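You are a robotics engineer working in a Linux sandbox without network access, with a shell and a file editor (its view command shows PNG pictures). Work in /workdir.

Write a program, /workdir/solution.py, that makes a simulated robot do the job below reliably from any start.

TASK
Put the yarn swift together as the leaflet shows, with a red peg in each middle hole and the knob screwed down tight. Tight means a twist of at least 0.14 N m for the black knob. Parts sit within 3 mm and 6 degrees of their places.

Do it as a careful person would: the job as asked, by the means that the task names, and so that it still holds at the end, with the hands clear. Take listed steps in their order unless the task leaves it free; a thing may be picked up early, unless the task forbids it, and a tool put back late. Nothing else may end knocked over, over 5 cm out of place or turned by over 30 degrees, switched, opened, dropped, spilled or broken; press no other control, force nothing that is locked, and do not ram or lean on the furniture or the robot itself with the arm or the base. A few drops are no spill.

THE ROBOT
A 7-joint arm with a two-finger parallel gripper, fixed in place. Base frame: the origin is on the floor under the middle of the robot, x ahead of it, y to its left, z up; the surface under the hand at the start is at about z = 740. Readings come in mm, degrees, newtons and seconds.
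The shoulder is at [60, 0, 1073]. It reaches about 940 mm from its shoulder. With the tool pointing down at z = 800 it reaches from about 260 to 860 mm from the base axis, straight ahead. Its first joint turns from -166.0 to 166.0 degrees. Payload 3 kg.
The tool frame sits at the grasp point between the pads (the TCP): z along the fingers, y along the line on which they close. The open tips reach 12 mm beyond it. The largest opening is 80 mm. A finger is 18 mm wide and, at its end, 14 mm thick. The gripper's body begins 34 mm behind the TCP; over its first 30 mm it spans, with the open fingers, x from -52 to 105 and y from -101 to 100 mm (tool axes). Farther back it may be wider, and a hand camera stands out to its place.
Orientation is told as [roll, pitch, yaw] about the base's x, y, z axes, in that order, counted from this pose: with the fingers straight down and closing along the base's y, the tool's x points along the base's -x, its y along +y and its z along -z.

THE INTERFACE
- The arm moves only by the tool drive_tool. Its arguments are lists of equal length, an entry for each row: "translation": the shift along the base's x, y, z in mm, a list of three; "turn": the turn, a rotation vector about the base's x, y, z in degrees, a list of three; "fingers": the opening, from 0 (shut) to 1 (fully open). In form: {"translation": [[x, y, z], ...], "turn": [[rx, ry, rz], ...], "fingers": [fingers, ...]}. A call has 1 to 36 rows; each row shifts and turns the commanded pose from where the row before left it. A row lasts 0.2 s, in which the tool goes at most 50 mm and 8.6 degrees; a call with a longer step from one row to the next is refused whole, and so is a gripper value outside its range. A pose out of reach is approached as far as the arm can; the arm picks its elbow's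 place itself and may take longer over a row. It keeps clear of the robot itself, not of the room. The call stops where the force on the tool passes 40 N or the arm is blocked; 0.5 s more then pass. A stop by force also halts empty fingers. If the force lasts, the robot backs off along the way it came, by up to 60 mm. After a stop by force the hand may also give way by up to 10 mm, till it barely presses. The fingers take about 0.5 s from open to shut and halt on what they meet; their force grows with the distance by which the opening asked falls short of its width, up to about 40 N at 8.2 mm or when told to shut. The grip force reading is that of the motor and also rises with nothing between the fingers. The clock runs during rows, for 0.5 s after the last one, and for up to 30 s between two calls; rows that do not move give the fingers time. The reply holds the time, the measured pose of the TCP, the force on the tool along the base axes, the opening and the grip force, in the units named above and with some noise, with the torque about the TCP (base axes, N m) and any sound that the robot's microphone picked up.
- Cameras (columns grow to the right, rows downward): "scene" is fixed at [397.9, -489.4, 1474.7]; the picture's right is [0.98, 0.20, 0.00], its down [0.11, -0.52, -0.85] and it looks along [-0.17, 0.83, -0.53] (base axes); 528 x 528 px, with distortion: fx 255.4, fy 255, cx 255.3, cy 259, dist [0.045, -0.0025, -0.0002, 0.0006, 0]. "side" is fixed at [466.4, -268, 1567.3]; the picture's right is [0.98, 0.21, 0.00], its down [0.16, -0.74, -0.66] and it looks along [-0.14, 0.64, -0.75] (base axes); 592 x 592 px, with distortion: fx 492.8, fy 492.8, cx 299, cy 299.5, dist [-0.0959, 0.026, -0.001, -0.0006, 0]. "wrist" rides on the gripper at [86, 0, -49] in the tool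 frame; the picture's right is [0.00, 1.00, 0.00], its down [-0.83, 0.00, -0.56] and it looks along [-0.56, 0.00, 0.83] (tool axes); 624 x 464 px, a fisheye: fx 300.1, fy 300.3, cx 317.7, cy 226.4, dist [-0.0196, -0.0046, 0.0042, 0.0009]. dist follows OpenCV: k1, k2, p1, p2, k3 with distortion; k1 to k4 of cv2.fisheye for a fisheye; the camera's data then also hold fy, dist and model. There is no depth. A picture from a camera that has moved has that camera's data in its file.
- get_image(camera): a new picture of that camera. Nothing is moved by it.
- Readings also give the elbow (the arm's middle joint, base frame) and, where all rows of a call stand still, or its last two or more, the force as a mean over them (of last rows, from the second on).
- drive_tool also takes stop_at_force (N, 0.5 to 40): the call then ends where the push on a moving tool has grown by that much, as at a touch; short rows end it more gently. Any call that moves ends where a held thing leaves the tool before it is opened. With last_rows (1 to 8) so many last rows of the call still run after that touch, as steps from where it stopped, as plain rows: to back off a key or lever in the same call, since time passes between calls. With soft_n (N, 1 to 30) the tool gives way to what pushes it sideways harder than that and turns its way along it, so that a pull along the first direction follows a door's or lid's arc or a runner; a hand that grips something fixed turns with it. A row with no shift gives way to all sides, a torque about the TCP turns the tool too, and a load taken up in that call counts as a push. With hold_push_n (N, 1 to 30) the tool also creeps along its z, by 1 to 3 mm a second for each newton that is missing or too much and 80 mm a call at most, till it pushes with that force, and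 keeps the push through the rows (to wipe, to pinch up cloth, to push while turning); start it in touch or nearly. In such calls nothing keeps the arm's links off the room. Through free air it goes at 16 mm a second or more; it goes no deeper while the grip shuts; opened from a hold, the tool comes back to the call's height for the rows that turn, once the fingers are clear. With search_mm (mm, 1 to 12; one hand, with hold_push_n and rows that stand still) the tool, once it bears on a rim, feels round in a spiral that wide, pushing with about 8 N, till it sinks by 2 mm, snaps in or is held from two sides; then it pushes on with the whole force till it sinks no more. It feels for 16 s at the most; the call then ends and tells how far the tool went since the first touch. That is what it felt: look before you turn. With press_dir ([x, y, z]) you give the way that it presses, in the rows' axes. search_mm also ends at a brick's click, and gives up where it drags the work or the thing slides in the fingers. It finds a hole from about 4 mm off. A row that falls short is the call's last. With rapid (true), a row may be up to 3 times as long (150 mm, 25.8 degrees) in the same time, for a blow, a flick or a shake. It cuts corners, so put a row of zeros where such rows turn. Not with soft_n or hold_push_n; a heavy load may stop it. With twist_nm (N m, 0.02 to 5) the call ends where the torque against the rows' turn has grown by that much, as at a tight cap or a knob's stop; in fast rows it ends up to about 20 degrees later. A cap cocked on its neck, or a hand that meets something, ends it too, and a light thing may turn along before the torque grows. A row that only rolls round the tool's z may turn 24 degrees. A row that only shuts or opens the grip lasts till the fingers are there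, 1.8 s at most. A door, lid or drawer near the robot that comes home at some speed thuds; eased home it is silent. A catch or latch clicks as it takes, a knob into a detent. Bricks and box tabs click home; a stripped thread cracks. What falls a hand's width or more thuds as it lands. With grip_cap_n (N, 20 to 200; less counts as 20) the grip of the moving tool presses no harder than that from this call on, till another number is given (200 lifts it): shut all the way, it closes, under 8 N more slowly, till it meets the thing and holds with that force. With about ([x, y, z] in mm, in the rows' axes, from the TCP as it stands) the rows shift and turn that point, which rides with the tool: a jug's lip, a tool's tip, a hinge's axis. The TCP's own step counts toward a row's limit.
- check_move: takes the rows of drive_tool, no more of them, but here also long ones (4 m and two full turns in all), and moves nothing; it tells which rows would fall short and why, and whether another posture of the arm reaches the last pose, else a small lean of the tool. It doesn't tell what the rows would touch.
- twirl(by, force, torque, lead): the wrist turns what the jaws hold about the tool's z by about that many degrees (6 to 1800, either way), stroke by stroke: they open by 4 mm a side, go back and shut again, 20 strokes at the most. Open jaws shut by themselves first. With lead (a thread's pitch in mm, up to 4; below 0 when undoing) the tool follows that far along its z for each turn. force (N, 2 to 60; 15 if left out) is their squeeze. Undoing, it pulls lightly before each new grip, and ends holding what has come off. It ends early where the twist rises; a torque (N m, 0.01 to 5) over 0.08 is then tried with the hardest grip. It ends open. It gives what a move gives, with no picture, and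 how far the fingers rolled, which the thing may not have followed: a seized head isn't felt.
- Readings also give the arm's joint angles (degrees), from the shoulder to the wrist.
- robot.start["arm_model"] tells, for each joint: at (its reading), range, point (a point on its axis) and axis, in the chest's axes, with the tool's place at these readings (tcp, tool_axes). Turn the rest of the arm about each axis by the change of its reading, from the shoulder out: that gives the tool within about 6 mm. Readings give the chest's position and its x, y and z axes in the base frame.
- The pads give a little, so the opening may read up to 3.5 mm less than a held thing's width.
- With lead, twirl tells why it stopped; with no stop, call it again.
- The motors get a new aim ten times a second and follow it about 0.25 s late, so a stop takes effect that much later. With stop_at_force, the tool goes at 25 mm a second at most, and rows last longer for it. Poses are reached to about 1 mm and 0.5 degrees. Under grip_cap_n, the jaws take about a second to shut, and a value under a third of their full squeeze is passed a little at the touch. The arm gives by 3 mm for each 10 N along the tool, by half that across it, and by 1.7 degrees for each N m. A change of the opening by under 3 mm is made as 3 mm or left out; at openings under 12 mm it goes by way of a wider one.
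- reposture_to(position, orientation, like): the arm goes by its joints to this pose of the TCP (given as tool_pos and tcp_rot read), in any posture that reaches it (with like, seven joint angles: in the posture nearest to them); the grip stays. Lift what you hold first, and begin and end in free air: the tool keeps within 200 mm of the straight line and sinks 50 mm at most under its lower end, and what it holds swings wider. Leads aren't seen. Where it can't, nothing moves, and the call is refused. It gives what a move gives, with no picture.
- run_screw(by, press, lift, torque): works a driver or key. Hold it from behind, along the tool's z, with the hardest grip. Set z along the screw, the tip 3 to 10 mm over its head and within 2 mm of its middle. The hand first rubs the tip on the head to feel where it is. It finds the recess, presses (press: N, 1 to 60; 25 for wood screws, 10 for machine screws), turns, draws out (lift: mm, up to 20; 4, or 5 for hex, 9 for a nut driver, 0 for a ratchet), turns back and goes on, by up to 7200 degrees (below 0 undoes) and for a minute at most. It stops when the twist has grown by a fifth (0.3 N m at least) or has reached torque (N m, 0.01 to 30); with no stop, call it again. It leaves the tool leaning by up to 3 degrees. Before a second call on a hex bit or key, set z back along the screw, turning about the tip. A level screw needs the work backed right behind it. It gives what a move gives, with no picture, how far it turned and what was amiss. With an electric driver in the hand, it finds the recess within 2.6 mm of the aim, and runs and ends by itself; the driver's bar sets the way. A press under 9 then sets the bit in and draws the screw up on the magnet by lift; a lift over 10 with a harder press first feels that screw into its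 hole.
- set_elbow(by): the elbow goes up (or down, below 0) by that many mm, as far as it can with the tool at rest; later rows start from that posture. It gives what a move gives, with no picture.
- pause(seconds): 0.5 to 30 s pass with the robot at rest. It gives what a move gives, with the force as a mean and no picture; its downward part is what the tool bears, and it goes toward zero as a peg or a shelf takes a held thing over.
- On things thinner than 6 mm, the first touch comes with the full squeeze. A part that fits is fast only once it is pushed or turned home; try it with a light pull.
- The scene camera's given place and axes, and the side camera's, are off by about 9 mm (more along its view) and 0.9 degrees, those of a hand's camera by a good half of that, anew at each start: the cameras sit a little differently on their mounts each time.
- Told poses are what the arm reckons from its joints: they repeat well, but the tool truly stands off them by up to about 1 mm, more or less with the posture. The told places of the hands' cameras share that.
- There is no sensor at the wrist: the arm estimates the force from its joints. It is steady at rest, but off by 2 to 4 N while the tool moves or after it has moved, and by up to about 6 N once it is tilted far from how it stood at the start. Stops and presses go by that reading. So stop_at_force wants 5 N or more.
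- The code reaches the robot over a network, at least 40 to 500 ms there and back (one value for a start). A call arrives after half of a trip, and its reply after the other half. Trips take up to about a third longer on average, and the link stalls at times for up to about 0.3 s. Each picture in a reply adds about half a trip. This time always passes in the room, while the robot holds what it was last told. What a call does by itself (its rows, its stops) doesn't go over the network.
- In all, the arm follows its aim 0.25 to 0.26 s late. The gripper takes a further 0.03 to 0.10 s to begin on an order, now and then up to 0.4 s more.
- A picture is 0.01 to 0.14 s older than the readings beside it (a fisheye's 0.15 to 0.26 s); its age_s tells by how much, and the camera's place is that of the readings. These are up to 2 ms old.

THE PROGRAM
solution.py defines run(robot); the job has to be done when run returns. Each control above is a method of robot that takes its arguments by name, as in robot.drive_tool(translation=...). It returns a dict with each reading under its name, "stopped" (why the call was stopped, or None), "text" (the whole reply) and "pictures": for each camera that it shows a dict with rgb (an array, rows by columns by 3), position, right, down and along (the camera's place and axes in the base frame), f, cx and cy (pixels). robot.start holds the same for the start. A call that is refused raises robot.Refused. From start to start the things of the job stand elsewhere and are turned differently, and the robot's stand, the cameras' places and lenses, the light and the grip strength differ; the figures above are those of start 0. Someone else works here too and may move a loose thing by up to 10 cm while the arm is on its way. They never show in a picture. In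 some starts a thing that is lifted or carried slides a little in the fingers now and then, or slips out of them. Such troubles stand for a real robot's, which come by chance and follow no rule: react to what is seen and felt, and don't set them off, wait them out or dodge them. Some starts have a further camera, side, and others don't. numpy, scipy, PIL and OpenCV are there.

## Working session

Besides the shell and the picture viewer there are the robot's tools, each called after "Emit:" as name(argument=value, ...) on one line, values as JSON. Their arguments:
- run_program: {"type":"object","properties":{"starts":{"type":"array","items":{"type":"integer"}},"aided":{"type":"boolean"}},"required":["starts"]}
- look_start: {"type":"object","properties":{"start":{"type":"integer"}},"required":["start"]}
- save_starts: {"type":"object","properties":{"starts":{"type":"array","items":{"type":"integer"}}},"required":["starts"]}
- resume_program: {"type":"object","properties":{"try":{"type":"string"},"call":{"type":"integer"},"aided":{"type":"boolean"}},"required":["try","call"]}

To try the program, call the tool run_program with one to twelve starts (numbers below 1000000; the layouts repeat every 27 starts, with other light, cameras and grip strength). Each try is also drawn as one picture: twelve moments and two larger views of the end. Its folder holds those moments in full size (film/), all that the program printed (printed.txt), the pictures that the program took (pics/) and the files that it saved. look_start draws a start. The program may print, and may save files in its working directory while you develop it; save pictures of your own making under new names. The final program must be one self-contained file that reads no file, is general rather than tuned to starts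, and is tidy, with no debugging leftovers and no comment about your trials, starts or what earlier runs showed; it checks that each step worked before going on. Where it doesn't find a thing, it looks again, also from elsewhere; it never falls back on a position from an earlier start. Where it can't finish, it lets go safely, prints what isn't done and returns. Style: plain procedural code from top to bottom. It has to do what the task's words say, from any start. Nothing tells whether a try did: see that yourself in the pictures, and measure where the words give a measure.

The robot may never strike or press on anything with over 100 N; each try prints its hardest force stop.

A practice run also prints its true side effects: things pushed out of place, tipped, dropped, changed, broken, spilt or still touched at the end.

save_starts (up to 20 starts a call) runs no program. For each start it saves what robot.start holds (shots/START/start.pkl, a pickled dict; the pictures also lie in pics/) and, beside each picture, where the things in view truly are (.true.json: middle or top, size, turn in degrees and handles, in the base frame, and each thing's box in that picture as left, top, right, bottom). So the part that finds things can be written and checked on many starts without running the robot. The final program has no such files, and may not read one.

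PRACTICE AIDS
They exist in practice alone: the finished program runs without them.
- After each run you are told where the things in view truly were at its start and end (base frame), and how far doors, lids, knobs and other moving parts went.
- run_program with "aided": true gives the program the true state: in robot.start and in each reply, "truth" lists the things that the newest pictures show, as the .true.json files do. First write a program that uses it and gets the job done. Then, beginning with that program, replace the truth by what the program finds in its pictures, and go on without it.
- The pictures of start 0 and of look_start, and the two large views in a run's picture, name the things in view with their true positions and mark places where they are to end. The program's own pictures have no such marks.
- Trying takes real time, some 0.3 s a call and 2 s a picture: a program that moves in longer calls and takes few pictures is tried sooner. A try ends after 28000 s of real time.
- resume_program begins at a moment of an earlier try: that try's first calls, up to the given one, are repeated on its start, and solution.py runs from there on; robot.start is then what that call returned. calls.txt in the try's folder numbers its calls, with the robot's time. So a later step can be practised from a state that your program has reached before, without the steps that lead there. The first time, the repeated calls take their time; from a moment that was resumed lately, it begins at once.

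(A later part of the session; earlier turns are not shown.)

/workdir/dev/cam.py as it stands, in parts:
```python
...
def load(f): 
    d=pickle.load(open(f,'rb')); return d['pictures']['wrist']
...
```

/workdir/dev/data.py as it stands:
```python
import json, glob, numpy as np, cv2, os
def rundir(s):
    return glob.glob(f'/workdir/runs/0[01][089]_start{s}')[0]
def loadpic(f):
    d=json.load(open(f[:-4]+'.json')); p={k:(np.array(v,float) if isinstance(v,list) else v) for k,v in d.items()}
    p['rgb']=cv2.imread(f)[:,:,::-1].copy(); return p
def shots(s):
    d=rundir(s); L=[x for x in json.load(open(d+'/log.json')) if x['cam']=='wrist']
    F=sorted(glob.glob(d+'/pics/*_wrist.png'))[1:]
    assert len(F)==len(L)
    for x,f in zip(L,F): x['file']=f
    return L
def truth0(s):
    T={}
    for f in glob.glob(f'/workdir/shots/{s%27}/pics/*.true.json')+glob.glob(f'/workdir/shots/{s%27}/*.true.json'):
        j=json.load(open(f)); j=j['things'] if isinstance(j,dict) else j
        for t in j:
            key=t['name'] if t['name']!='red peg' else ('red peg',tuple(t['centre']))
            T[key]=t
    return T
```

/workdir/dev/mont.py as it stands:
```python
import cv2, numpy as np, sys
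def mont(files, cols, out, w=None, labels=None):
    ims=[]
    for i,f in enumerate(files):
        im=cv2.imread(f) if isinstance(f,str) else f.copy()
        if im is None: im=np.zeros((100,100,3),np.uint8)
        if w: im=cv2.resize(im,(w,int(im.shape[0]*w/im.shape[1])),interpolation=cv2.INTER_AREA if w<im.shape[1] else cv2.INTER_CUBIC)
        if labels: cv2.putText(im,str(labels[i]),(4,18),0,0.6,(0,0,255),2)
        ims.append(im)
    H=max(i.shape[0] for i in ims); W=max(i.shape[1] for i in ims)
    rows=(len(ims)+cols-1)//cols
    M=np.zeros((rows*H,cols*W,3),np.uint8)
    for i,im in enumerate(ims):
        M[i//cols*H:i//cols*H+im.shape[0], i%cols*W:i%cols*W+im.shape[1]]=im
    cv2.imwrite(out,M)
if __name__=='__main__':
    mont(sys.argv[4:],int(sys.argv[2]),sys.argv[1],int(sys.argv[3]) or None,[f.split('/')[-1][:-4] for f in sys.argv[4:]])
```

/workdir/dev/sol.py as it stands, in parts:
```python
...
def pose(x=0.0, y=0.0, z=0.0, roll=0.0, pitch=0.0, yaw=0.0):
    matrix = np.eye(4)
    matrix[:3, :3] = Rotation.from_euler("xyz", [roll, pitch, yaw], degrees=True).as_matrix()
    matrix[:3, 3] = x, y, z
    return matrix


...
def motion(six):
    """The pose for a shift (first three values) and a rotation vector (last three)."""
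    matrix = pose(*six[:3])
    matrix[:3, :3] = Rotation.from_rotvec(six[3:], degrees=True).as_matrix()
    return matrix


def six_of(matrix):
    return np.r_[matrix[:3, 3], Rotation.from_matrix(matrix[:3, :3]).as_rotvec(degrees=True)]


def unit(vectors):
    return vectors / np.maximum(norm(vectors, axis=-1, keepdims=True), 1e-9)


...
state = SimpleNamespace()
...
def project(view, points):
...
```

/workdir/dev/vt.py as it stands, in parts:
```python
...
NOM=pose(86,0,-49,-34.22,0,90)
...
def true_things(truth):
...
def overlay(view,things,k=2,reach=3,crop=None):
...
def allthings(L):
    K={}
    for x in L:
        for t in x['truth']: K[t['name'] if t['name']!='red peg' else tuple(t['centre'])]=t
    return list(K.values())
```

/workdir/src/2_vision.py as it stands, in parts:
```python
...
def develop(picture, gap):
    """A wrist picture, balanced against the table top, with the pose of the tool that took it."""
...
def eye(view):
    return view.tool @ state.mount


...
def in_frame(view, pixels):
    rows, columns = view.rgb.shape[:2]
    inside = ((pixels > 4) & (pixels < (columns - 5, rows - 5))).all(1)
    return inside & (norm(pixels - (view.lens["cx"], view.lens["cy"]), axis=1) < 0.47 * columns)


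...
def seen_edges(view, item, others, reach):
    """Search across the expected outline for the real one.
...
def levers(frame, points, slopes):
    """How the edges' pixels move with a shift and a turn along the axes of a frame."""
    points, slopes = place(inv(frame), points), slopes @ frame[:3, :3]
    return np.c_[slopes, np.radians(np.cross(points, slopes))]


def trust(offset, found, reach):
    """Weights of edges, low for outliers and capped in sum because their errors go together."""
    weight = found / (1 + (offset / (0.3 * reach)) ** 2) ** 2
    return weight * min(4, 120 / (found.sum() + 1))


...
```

View /workdir/view/a.png

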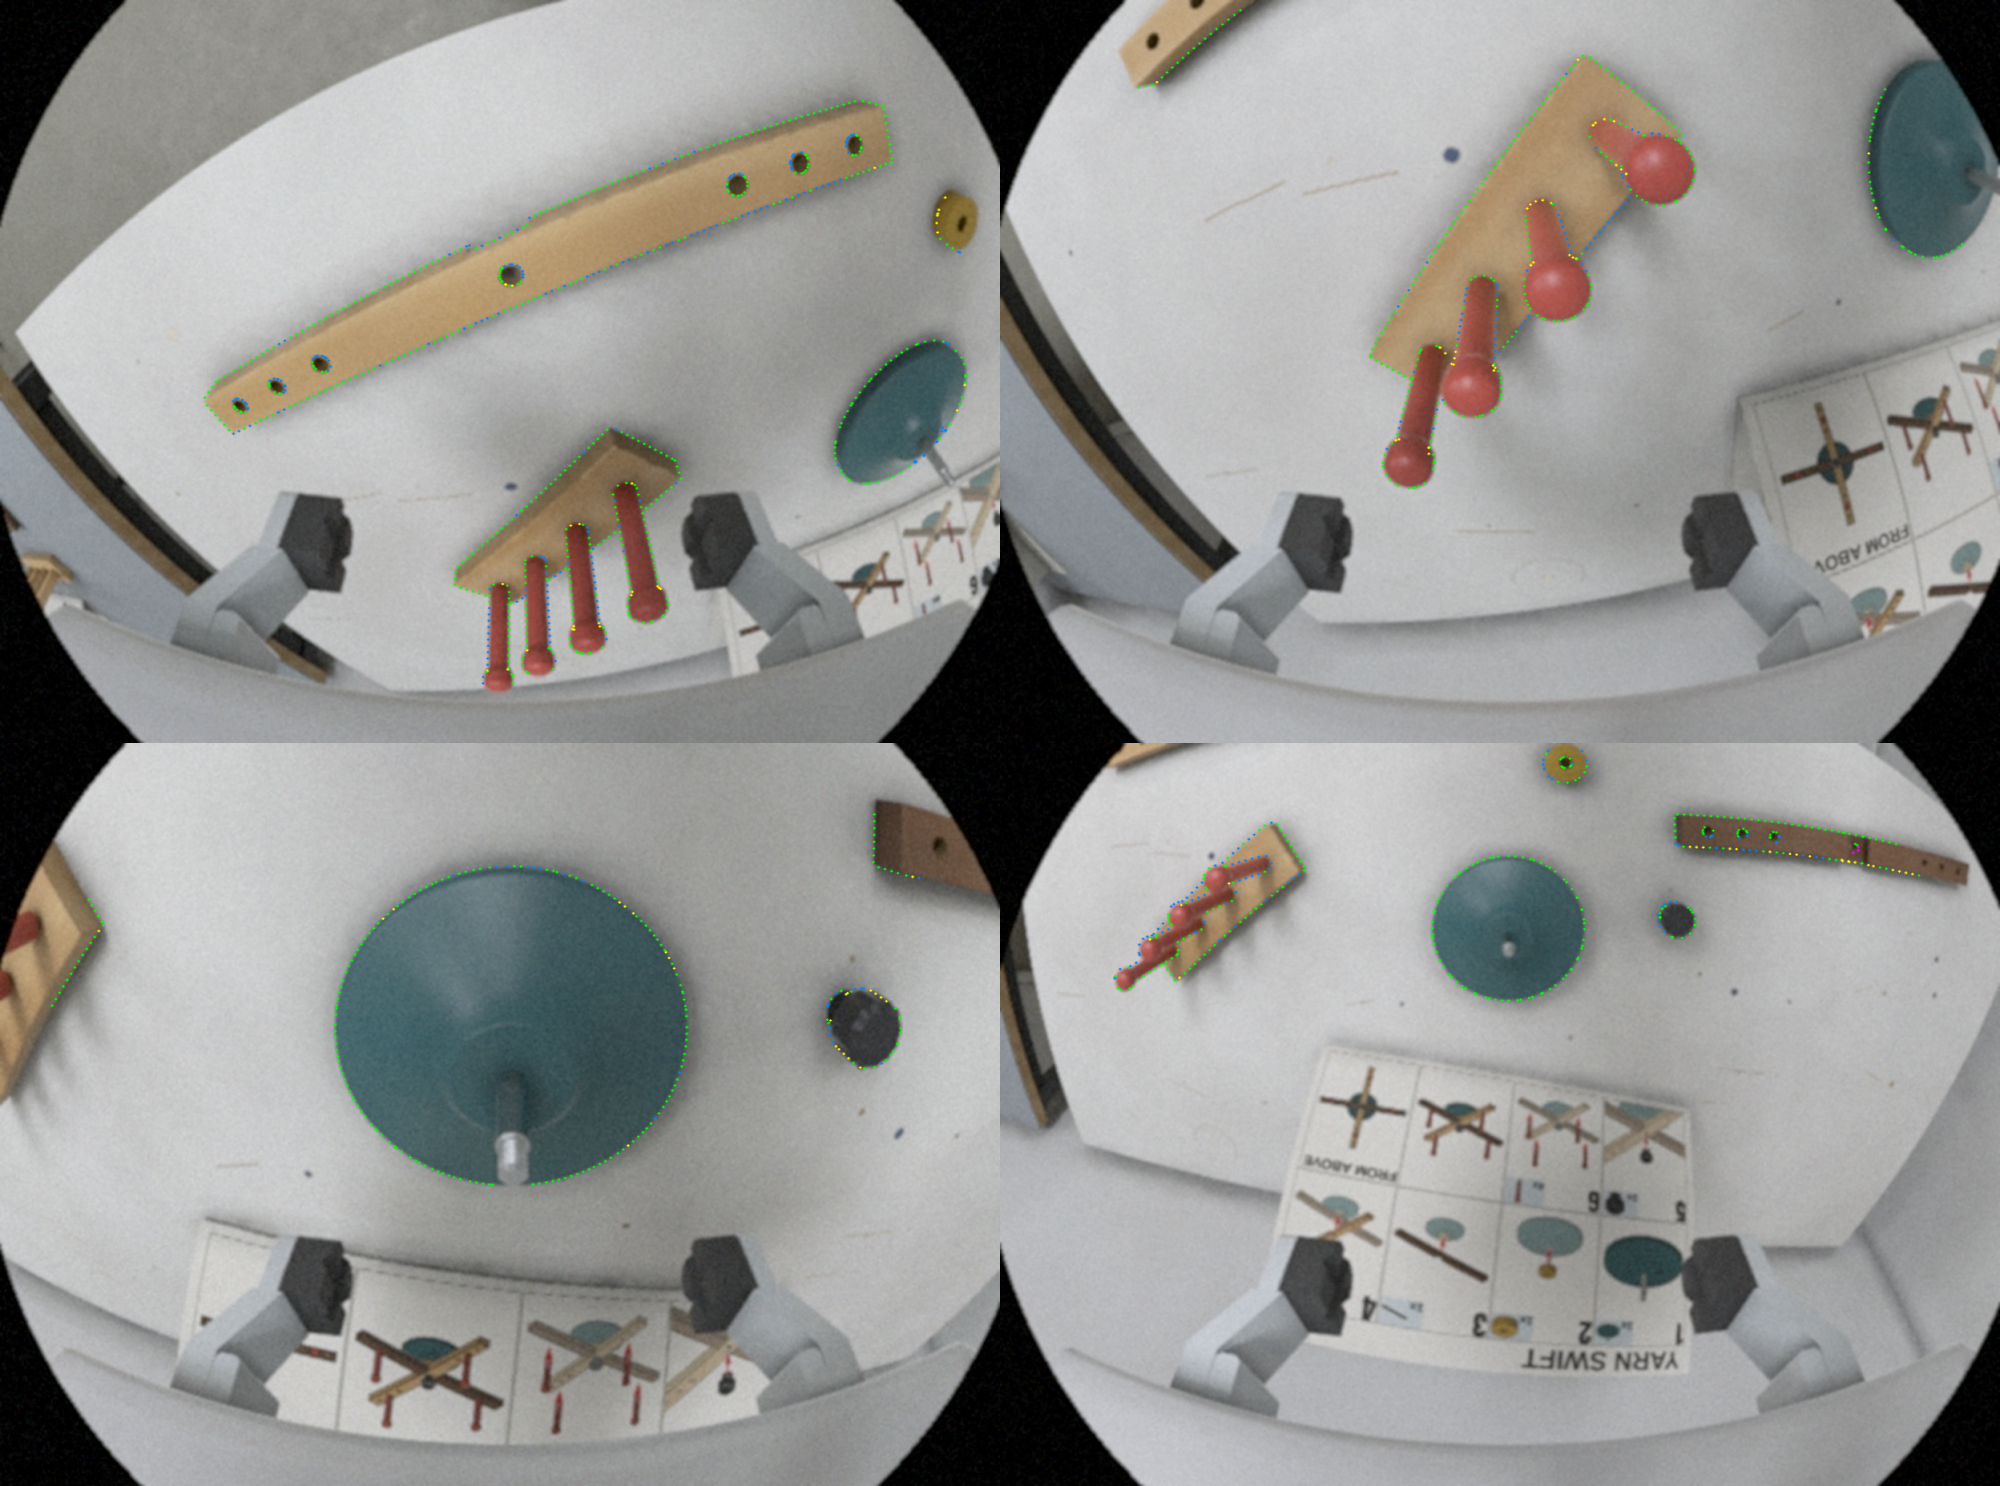

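```bash
cd /workdir; sed -i 's/0.47 \* columns/0.5 * columns/' src/2_vision.py; cat >> src/2_vision.py <<'EOF'


def calibrate(views, items, others):
    """Fit the camera's mount and the table's height, together with things standing on the table."""
    play = np.r_[5, 5, 10, 1, 1, 1, 3, np.tile([30, 30, 10], len(items))]
    stiffness, moved = np.diag(1 / np.square(play)), np.zeros(len(play))
    mount, table, starts = state.mount, state.table, [item.pose for item in items]
    for reach in (16, 12, 8, 5, 4, 3, 3):
        blocks = []
        for view, (index, item) in itertools.product(views, enumerate(items)):
            rest = [other for other in items + others if other is not item]
            points, slopes, offset, found = seen_edges(view, item, rest, reach)
            rows, own = np.zeros((len(points), len(play))), levers(item.pose, points, slopes)
            rows[:, :6], rows[:, 6] = -levers(eye(view), points, slopes), slopes[:, 2]
            rows[:, 7 + 3 * index:10 + 3 * index] = own[:, [0, 1, 5]]
            blocks.append((rows, offset, found))
        step = np.zeros(len(play))
        for width in (2 * reach, reach, reach):
            normal, pull = stiffness.copy(), -stiffness @ moved
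            for rows, offset, found in blocks:
                weighted = rows.T * trust(offset - rows @ step, found, width)
                normal, pull = normal + weighted @ rows, pull + weighted @ offset
            step = np.linalg.solve(normal, pull)
        moved += step
        state.mount, state.table = mount @ motion(moved[:6]), table + moved[6]
        for item, start, (x, y, yaw) in zip(items, starts, moved[7:].reshape(-1, 3)):
            item.pose = start @ pose(x, y, moved[6], yaw=yaw)
    good = np.concatenate([found & (np.abs(offset - rows @ step) < 1.3) for rows, offset, found in blocks])
    return good.sum() / (len(good) + 50)
EOF
cat > /tmp/t2.py <<'EOF'
from vt import *
import pickle
out={}
for s in range(27,54):
    L=shots(s); V=[develop(loadpic(x['file']),80) for x in L]
    res=[]
    for sel in (range(4,17),[1,2,3,4,5,6,7],[1,2,3],[1,2,3,5,7]):
        state.mount=NOM.copy(); state.table=740.
        T=true_things(allthings(L)); items=[t for t in T if t.name not in('leaflet','red peg')]; oth=[t for t in T if t.name in('leaflet','red peg')]
        if s==38: oth+=[t for t in items if t.name=='swift foot']; items=[t for t in items if t.name!='swift foot']
        t0=time.time(); q=calibrate([V[k] for k in sel if k<len(V)],items,oth)
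        res.append(np.r_[six_of(inv(NOM)@state.mount),state.table-740,q])
        if len(res)==1: out[s]=(state.mount,state.table,[(t.name,t.pose) for t in T])
    print(s,res[0],res[1]-res[0],res[3]-res[0])
pickle.dump(out,open('dev/cal.pkl','wb'))
EOF
dev/py /tmp/t2.py
```

```text
27 [-1.99  2.74 -6.04 -0.37  0.19 -0.09  1.68  0.84] [-0.4   0.65 -0.69  0.19  0.14 -0.12 -1.01  0.08] [-0.71  0.95 -0.3   0.26  0.16 -0.12 -0.95  0.06]
28 [-5.89  1.55 -8.1   0.47  0.28 -0.31 -0.03  0.89] [ 0.22 -0.86  0.93 -0.08 -0.05  0.05 -0.91  0.04] [ 0.41 -0.8   0.77 -0.1  -0.11  0.07 -0.6   0.03]
29 [-1.44 -0.63 11.5  -0.89 -0.19  0.57 -3.17  0.86] [-0.98  2.67 -2.96  0.19  0.28 -0.08  3.54 -0.  ] [-0.38  2.72 -2.92  0.19  0.21 -0.07  3.59 -0.01]
30 [ 0.01 -4.59 -4.48 -0.02 -0.22  0.01  2.51  0.85] [-0.41 -1.98  2.52 -0.11  0.11  0.11 -2.88  0.06] [-0.59 -2.07  2.16 -0.15  0.15  0.12 -2.69  0.09]
31 [ 4.68  0.02  3.98 -0.33 -0.04  0.16  0.61  0.88] [-0.86 -0.02 -0.4  -0.09  0.25 -0.05  0.4   0.06] [-0.43 -0.18 -0.78 -0.12  0.24 -0.06  0.48  0.05]
32 [-1.08 -0.53  1.1  -0.69  0.08  0.38 -0.    0.91] [-0.44 -0.09 -0.53 -0.07  0.09 -0.01  0.    0.03] [-0.51 -0.53 -0.54 -0.16  0.07  0.02  0.16  0.04]
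33 [ 6.82 -1.09  4.57  0.1   0.3   0.25 -0.47  0.81] [-0.72  0.13 -0.44 -0.04  0.19 -0.02  0.13  0.12] [-0.51 -0.31 -0.96 -0.18  0.14  0.01  0.51  0.1 ]
34 [ 1.82  1.98 -2.28 -0.24 -0.14  0.33  2.92  0.88] [ 0.32 -1.66  2.12 -0.08 -0.05  0.06 -2.88  0.05] [ 0.5  -1.94  1.81 -0.17 -0.14  0.13 -2.84  0.05]
35 [-3.26 -0.5  -2.14 -0.32 -0.02 -0.13  0.54  0.9 ] [ 0.24 -0.83  1.15 -0.02 -0.02 -0.08 -1.35  0.05] [ 0.16 -0.67  0.22 -0.15 -0.06 -0.01 -0.5   0.04]
36 [ 3.74  0.73 -7.54 -0.31 -0.04 -0.23  2.35  0.67] [ 0.15 -0.19  1.35  0.21 -0.03  0.07 -2.16  0.14] [ 0.6  -0.38  1.42  0.23 -0.06  0.02 -2.07  0.06]
37 [-1.14 -3.02 -1.45 -0.22  0.19  0.21 -0.21  0.85] [-0.04  0.91  0.32  0.09 -0.    0.04  0.31  0.06] [-0.43  0.67  0.08  0.01 -0.01  0.12  0.23  0.08]
38 [ 3.48 -3.47 -4.33  0.22 -0.17  0.14  0.46  0.87] [ 0.02  0.26 -0.14  0.06  0.02  0.01 -0.23  0.05] [ 0.04  0.73 -0.07  0.16  0.05 -0.04 -0.49  0.05]
39 [ 2.78 -2.81  3.35 -0.58  0.26  0.76  0.53  0.9 ] [-0.47  1.36 -0.93  0.2   0.12 -0.12  0.52 -0.05] [ 1.07  1.66 -1.22  0.22  0.01 -0.17  0.96 -0.11]
40 [ 0.73  2.35 -1.99 -0.09 -0.27 -0.17  0.95  0.91] [-0.3  -0.77  1.03 -0.01  0.11 -0.02 -1.51  0.04] [-0.66 -0.99  1.3  -0.05  0.12  0.03 -1.82  0.04]
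41 [ 2.39 -0.5   4.23  0.08  0.69  0.43  0.03  0.84] [-0.02 -0.41 -0.06 -0.06  0.02 -0.04 -0.22  0.07] [ 0.15 -0.38 -0.22 -0.08 -0.02 -0.01  0.04  0.06]
42 [-6.04  4.02  4.81 -0.29 -0.47  0.27  0.49  0.82] [-1.41 -0.18  0.04  0.12  0.32 -0.19 -2.27  0.05] [-1.64 -0.2  -1.79 -0.02  0.39 -0.13 -1.6   0.02]
43 [ -2.41  -1.89 -11.42  -0.08   0.11   0.45   0.61   0.9 ] [ 0.19 -0.45  0.94  0.04 -0.03 -0.04 -1.22  0.03] [ 0.35 -0.    1.31  0.11 -0.08 -0.04 -1.12  0.03]
44 [ 4.06 -2.35  7.02  0.16  0.01  0.15  0.28  0.85] [-1.1   0.4  -3.69 -0.36  0.24  0.21  2.67 -0.05] [-2.   -0.96 -3.64 -0.48  0.35  0.3   1.58 -0.04]
45 [-1.23  3.59  2.33  0.11 -0.53  0.08 -1.46  0.9 ] [-0.59  0.28 -1.63 -0.13  0.15  0.03  1.34  0.04] [-0.45  0.04 -1.3  -0.19  0.05  0.09  1.23  0.03]
46 [-1.26  2.93 -7.02 -0.21 -0.38  0.26  1.08  0.86] [-0.38 -0.79  1.75  0.05  0.1  -0.05 -2.13  0.06] [-0.2  -1.25  1.74 -0.02  0.09 -0.02 -2.53  0.06]
47 [ 1.84 -2.58  2.15 -0.26 -0.05 -0.03  0.18  0.88] [-0.07  0.31 -0.24  0.01  0.03 -0.06  0.55  0.03] [-0.03 -0.04 -0.63 -0.08  0.04 -0.05  0.77  0.01]
48 [ 0.89 -0.2  -0.13 -0.22  0.2   0.11  0.86  0.89] [-0.17 -0.82  0.77 -0.06  0.03  0.05 -1.01  0.05] [-0.48 -0.83  0.68 -0.15  0.01  0.1  -0.4   0.04]
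49 [ 2.13  0.88 -5.71 -0.32 -0.44  0.07 -1.24  0.85] [-0.97  0.7  -0.69  0.06  0.27 -0.1   0.35  0.09] [-1.1   0.4  -0.32 -0.05  0.2  -0.01  0.42  0.08]
50 [ 7.33  2.91 -4.82  0.24  0.07 -0.95  0.62  0.82] [-1.18 -0.72  0.04 -0.07  0.29 -0.01 -1.28  0.03] [-1.25 -0.51 -0.33 -0.06  0.28  0.02 -1.44 -0.01]
51 [-0.87  6.01 -8.71 -0.24  0.18 -0.31  1.2   0.87] [-0.38 -1.62  2.27 -0.06  0.1   0.02 -2.48  0.06] [-0.04 -1.85  2.75 -0.04  0.06  0.01 -2.82  0.06]
52 [ 6.5  -0.48 -7.07  0.23  0.32  0.32  0.11  0.74] [-0.47  0.27  0.19  0.15  0.2  -0.32 -0.51  0.13] [ 0.77  0.07  0.09  0.11  0.05 -0.3  -0.27  0.14]
53 [-0.04  2.01 12.21  0.08 -0.11 -0.06  1.27  0.77] [-2.13  1.26 -1.56  0.26  0.62 -0.01 -0.91  0.03] [-1.62  1.84 -2.73  0.27  0.61  0.06 -0.93  0.04]
```

```bash
cd /workdir; cat > /tmp/t3.py <<'EOF'
from vt import *
import pickle
C=pickle.load(open('dev/cal.pkl','rb'))
def bundle(V,items,oth,vp=(0.6,0.6,0.6,.1,.1,.1),lens=False):
    nv=len(V); n=7+6*len(items)+6*nv+1
    play=np.r_[5,5,10,1,1,1,3,np.tile([30,30,.01,.01,.01,10],len(items)),np.tile(vp,nv),2 if lens else 1e-4]
    K=np.diag(1/play**2); moved=np.zeros(n); mount,table,starts,tools=state.mount,state.table,[i.pose for i in items],[v.tool for v in V]
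    f0=(V[0].lens['f'],V[0].lens['fy'])
    for reach in (16,12,8,5,4,3,3,3):
        B=[]
        for j,v in enumerate(V):
            for i,it in enumerate(items):
                pts,sl,off,fo=seen_edges(v,it,[o for o in items+oth if o is not it],reach)
                if not len(pts): continue
                R=np.zeros((len(pts),n)); R[:,:6]=-levers(eye(v),pts,sl); R[:,6]=sl[:,2]; R[:,7+6*i:13+6*i]=levers(it.pose,pts,sl)
                k=7+6*len(items)+6*j; R[:,k:k+6]=-levers(v.tool,pts,sl)
                px=project(v,pts); ac=unit(project(v,pts+unit(sl)*0.1)-px); R[:,-1]=((px-(317.7,226.4))*ac).sum(1)/100
                B.append((R,off,fo))
        step=np.zeros(n)
        for w in (2*reach,reach,reach):
            N=K.copy(); p=-K@moved
            for R,off,fo in B:
                W=R.T*trust(off-R@step,fo,w); N+=W@R; p+=W@off
            step=np.linalg.solve(N,p)
        moved+=step; state.mount=mount@motion(moved[:6]); state.table=table+moved[6]
        for i,it in enumerate(items): it.pose=pose(z=moved[6])@starts[i]@motion(moved[7+6*i:13+6*i])
        for j,v in enumerate(V):
            k=7+6*len(items)+6*j; v.tool=tools[j]@motion(moved[k:k+6]); v.lens['f'],v.lens['fy']=np.array(f0)*(1+moved[-1]/100)
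    r=np.concatenate([(off-R@step)[fo] for R,off,fo in B])
    return moved[7+6*len(items):-1].reshape(-1,6),np.median(np.abs(r)),np.median(r),moved[-1]
if __name__=='__main__':
  for s in (27,29,30,36,44,53):
    L=shots(s)
    for lens in (0,1):
        V=[develop(loadpic(x['file']),80) for x in L]
        state.mount=NOM.copy(); state.table=740.
        T=true_things(allthings(L)); items=[t for t in T if t.name not in('leaflet',)]; oth=[t for t in T if t.name in('leaflet',)]
        P0=[t.pose.copy() for t in items]
        vm,mad,med,f=bundle(V,items,oth,lens=lens)
        print(s,six_of(inv(NOM)@state.mount),round(state.table-740,2),'mad',round(mad,2),round(med,2),'f%',round(f,2),'viewsd',vm.std(0))
    print('   ',*[(t.pose-p)[:2,3] for t,p in zip(items,P0)])
    if s==27: print(vm); mont([overlay(V[k],T,4,crop=c) for k,c in ((5,(280,30,580,250)),(10,(200,20,500,240)),(13,(200,100,450,320)),(15,(180,100,480,320)))],2,'view/a.png',1000)
EOF
cp /tmp/t3.py dev/bundle.py; dev/py /tmp/t3.py
```

```text
27 [-1.68  1.19 -3.67 -0.2   0.2  -0.12] -3.21 mad 0.37 -0.22 f% 0.0 viewsd [0.6  0.6  0.87 0.14 0.1  0.12]
27 [-1.69  1.21 -4.12 -0.2   0.2  -0.13] -3.19 mad 0.37 -0.22 f% 0.12 viewsd [0.59 0.59 0.96 0.14 0.1  0.11]
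    [0.35 0.86] [-0.8  -0.17] [-0.85  0.91] [ 0.63 -1.45] [ 0.95 -0.36] [ 1.02 -0.02] [ 1.91 -0.79] [ 1.86 -0.55] [-0.68  0.38] [ 0.48 -0.95]
[[-0.22  0.31 -1.36  0.06 -0.05 -0.09]
 [ 0.32 -0.29 -1.   -0.    0.19  0.03]
 [-0.5   0.62 -1.04  0.03 -0.02 -0.06]
 [-0.14 -0.16 -0.66  0.05  0.07  0.15]
 [ 0.15 -0.81  0.26  0.04 -0.17  0.21]
 [ 0.55 -0.69 -0.31  0.21 -0.02  0.01]
 [ 1.11 -0.28 -0.58 -0.16  0.08 -0.12]
 [-0.1   0.16  0.24 -0.04 -0.11 -0.09]
 [ 1.19 -0.27 -0.31 -0.06 -0.01  0.12]
 [-0.75 -0.34 -0.48  0.13  0.04  0.21]
 [-0.04 -1.12  0.89  0.15 -0.06  0.04]
 [-0.6   1.04  1.27  0.13 -0.04 -0.07]
 [-0.57  0.12  1.75 -0.06  0.07 -0.09]
 [ 0.71  0.23  0.5  -0.03  0.18 -0.08]
 [-0.81  0.3   1.86 -0.42 -0.01 -0.1 ]
 [ 0.03 -0.03  0.03  0.09  0.02  0.05]
 [-0.33  1.19 -1.1  -0.11 -0.16 -0.12]]
29 [-0.45  0.41 10.15 -0.75 -0.22  0.52] -2.56 mad 0.34 -0.22 f% -0.0 viewsd [0.51 0.77 0.83 0.14 0.07 0.12]
29 [-0.44  0.29 11.25 -0.76 -0.2   0.52] -2.83 mad 0.34 -0.22 f% -0.28 viewsd [0.56 0.76 0.65 0.14 0.08 0.12]
    [-0.09  1.87] [-1.81  0.37] [-1.9   0.47] [-0.47  0.14] [0.08 0.89] [-0.05  1.17] [-0.05  0.56] [0.71 1.05] [-1.63  1.1 ] [0.73 1.11]
30 [ 0.24 -5.78 -2.78  0.01 -0.2  -0.01] 0.16 mad 0.33 -0.23 f% -0.0 viewsd [0.35 0.6  1.08 0.1  0.11 0.11]
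30 [ 0.09 -5.78 -1.93 -0.   -0.16  0.01] 0.18 mad 0.33 -0.23 f% -0.26 viewsd [0.39 0.57 0.99 0.1  0.1  0.11]
    [-1.19  1.68] [-0.9  0.8] [-0.99  0.28] [-0.38  0.13] [-0.29  1.4 ] [0.74 1.85] [0.21 1.16] [-0.04  1.4 ] [-1.36  0.48] [-0.09  1.54]
36 [ 4.23 -1.09 -5.09 -0.2  -0.15 -0.34] -1.74 mad 0.33 -0.2 f% -0.0 viewsd [0.82 0.86 0.73 0.21 0.11 0.17]
36 [ 4.22 -1.17 -4.36 -0.2  -0.15 -0.33] -1.91 mad 0.33 -0.2 f% -0.16 viewsd [0.83 0.87 0.67 0.22 0.12 0.17]
    [0.8 0.9] [ 0.01 -0.  ] [0.24 0.01] [ 0.45 -0.48] [1.24 0.31] [1.5  0.16] [1.14 0.09] [ 1.37 -1.  ] [-0.15  0.08] [ 2.03 -0.57]
44 [ 4.85 -2.5   7.07  0.08 -0.11  0.13] -0.64 mad 0.36 -0.16 f% -0.0 viewsd [0.37 0.72 0.78 0.1  0.11 0.09]
44 [ 4.8  -2.57  7.81  0.07 -0.1   0.14] -0.67 mad 0.36 -0.16 f% -0.23 viewsd [0.4  0.68 0.69 0.11 0.11 0.09]
    [-0.41  0.72] [-0.72  0.1 ] [-1.21  0.17] [-0.27 -0.42] [-0.18 -0.94] [ 0.04 -1.06] [ 0.23 -1.24] [ 0.47 -1.31] [-0.58  0.21] [ 0.21 -1.52]
53 [ 0.2   3.23 11.03  0.32 -0.04 -0.08] 1.13 mad 0.38 -0.25 f% -0.0 viewsd [0.43 0.92 0.96 0.18 0.09 0.12]
53 [ 0.21  3.26 12.06  0.32 -0.04 -0.07] 1.26 mad 0.38 -0.23 f% -0.34 viewsd [0.53 0.91 0.76 0.17 0.09 0.12]
    [-1.01  1.16] [-1.11 -0.05] [-1.44 -0.08] [-0.41 -0.56] [-0.17 -0.06] [-0.12 -0.56] [ 0.73 -1.2 ] [ 0.8  -2.11] [-1.6   0.21] [ 0.15 -1.46]
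```

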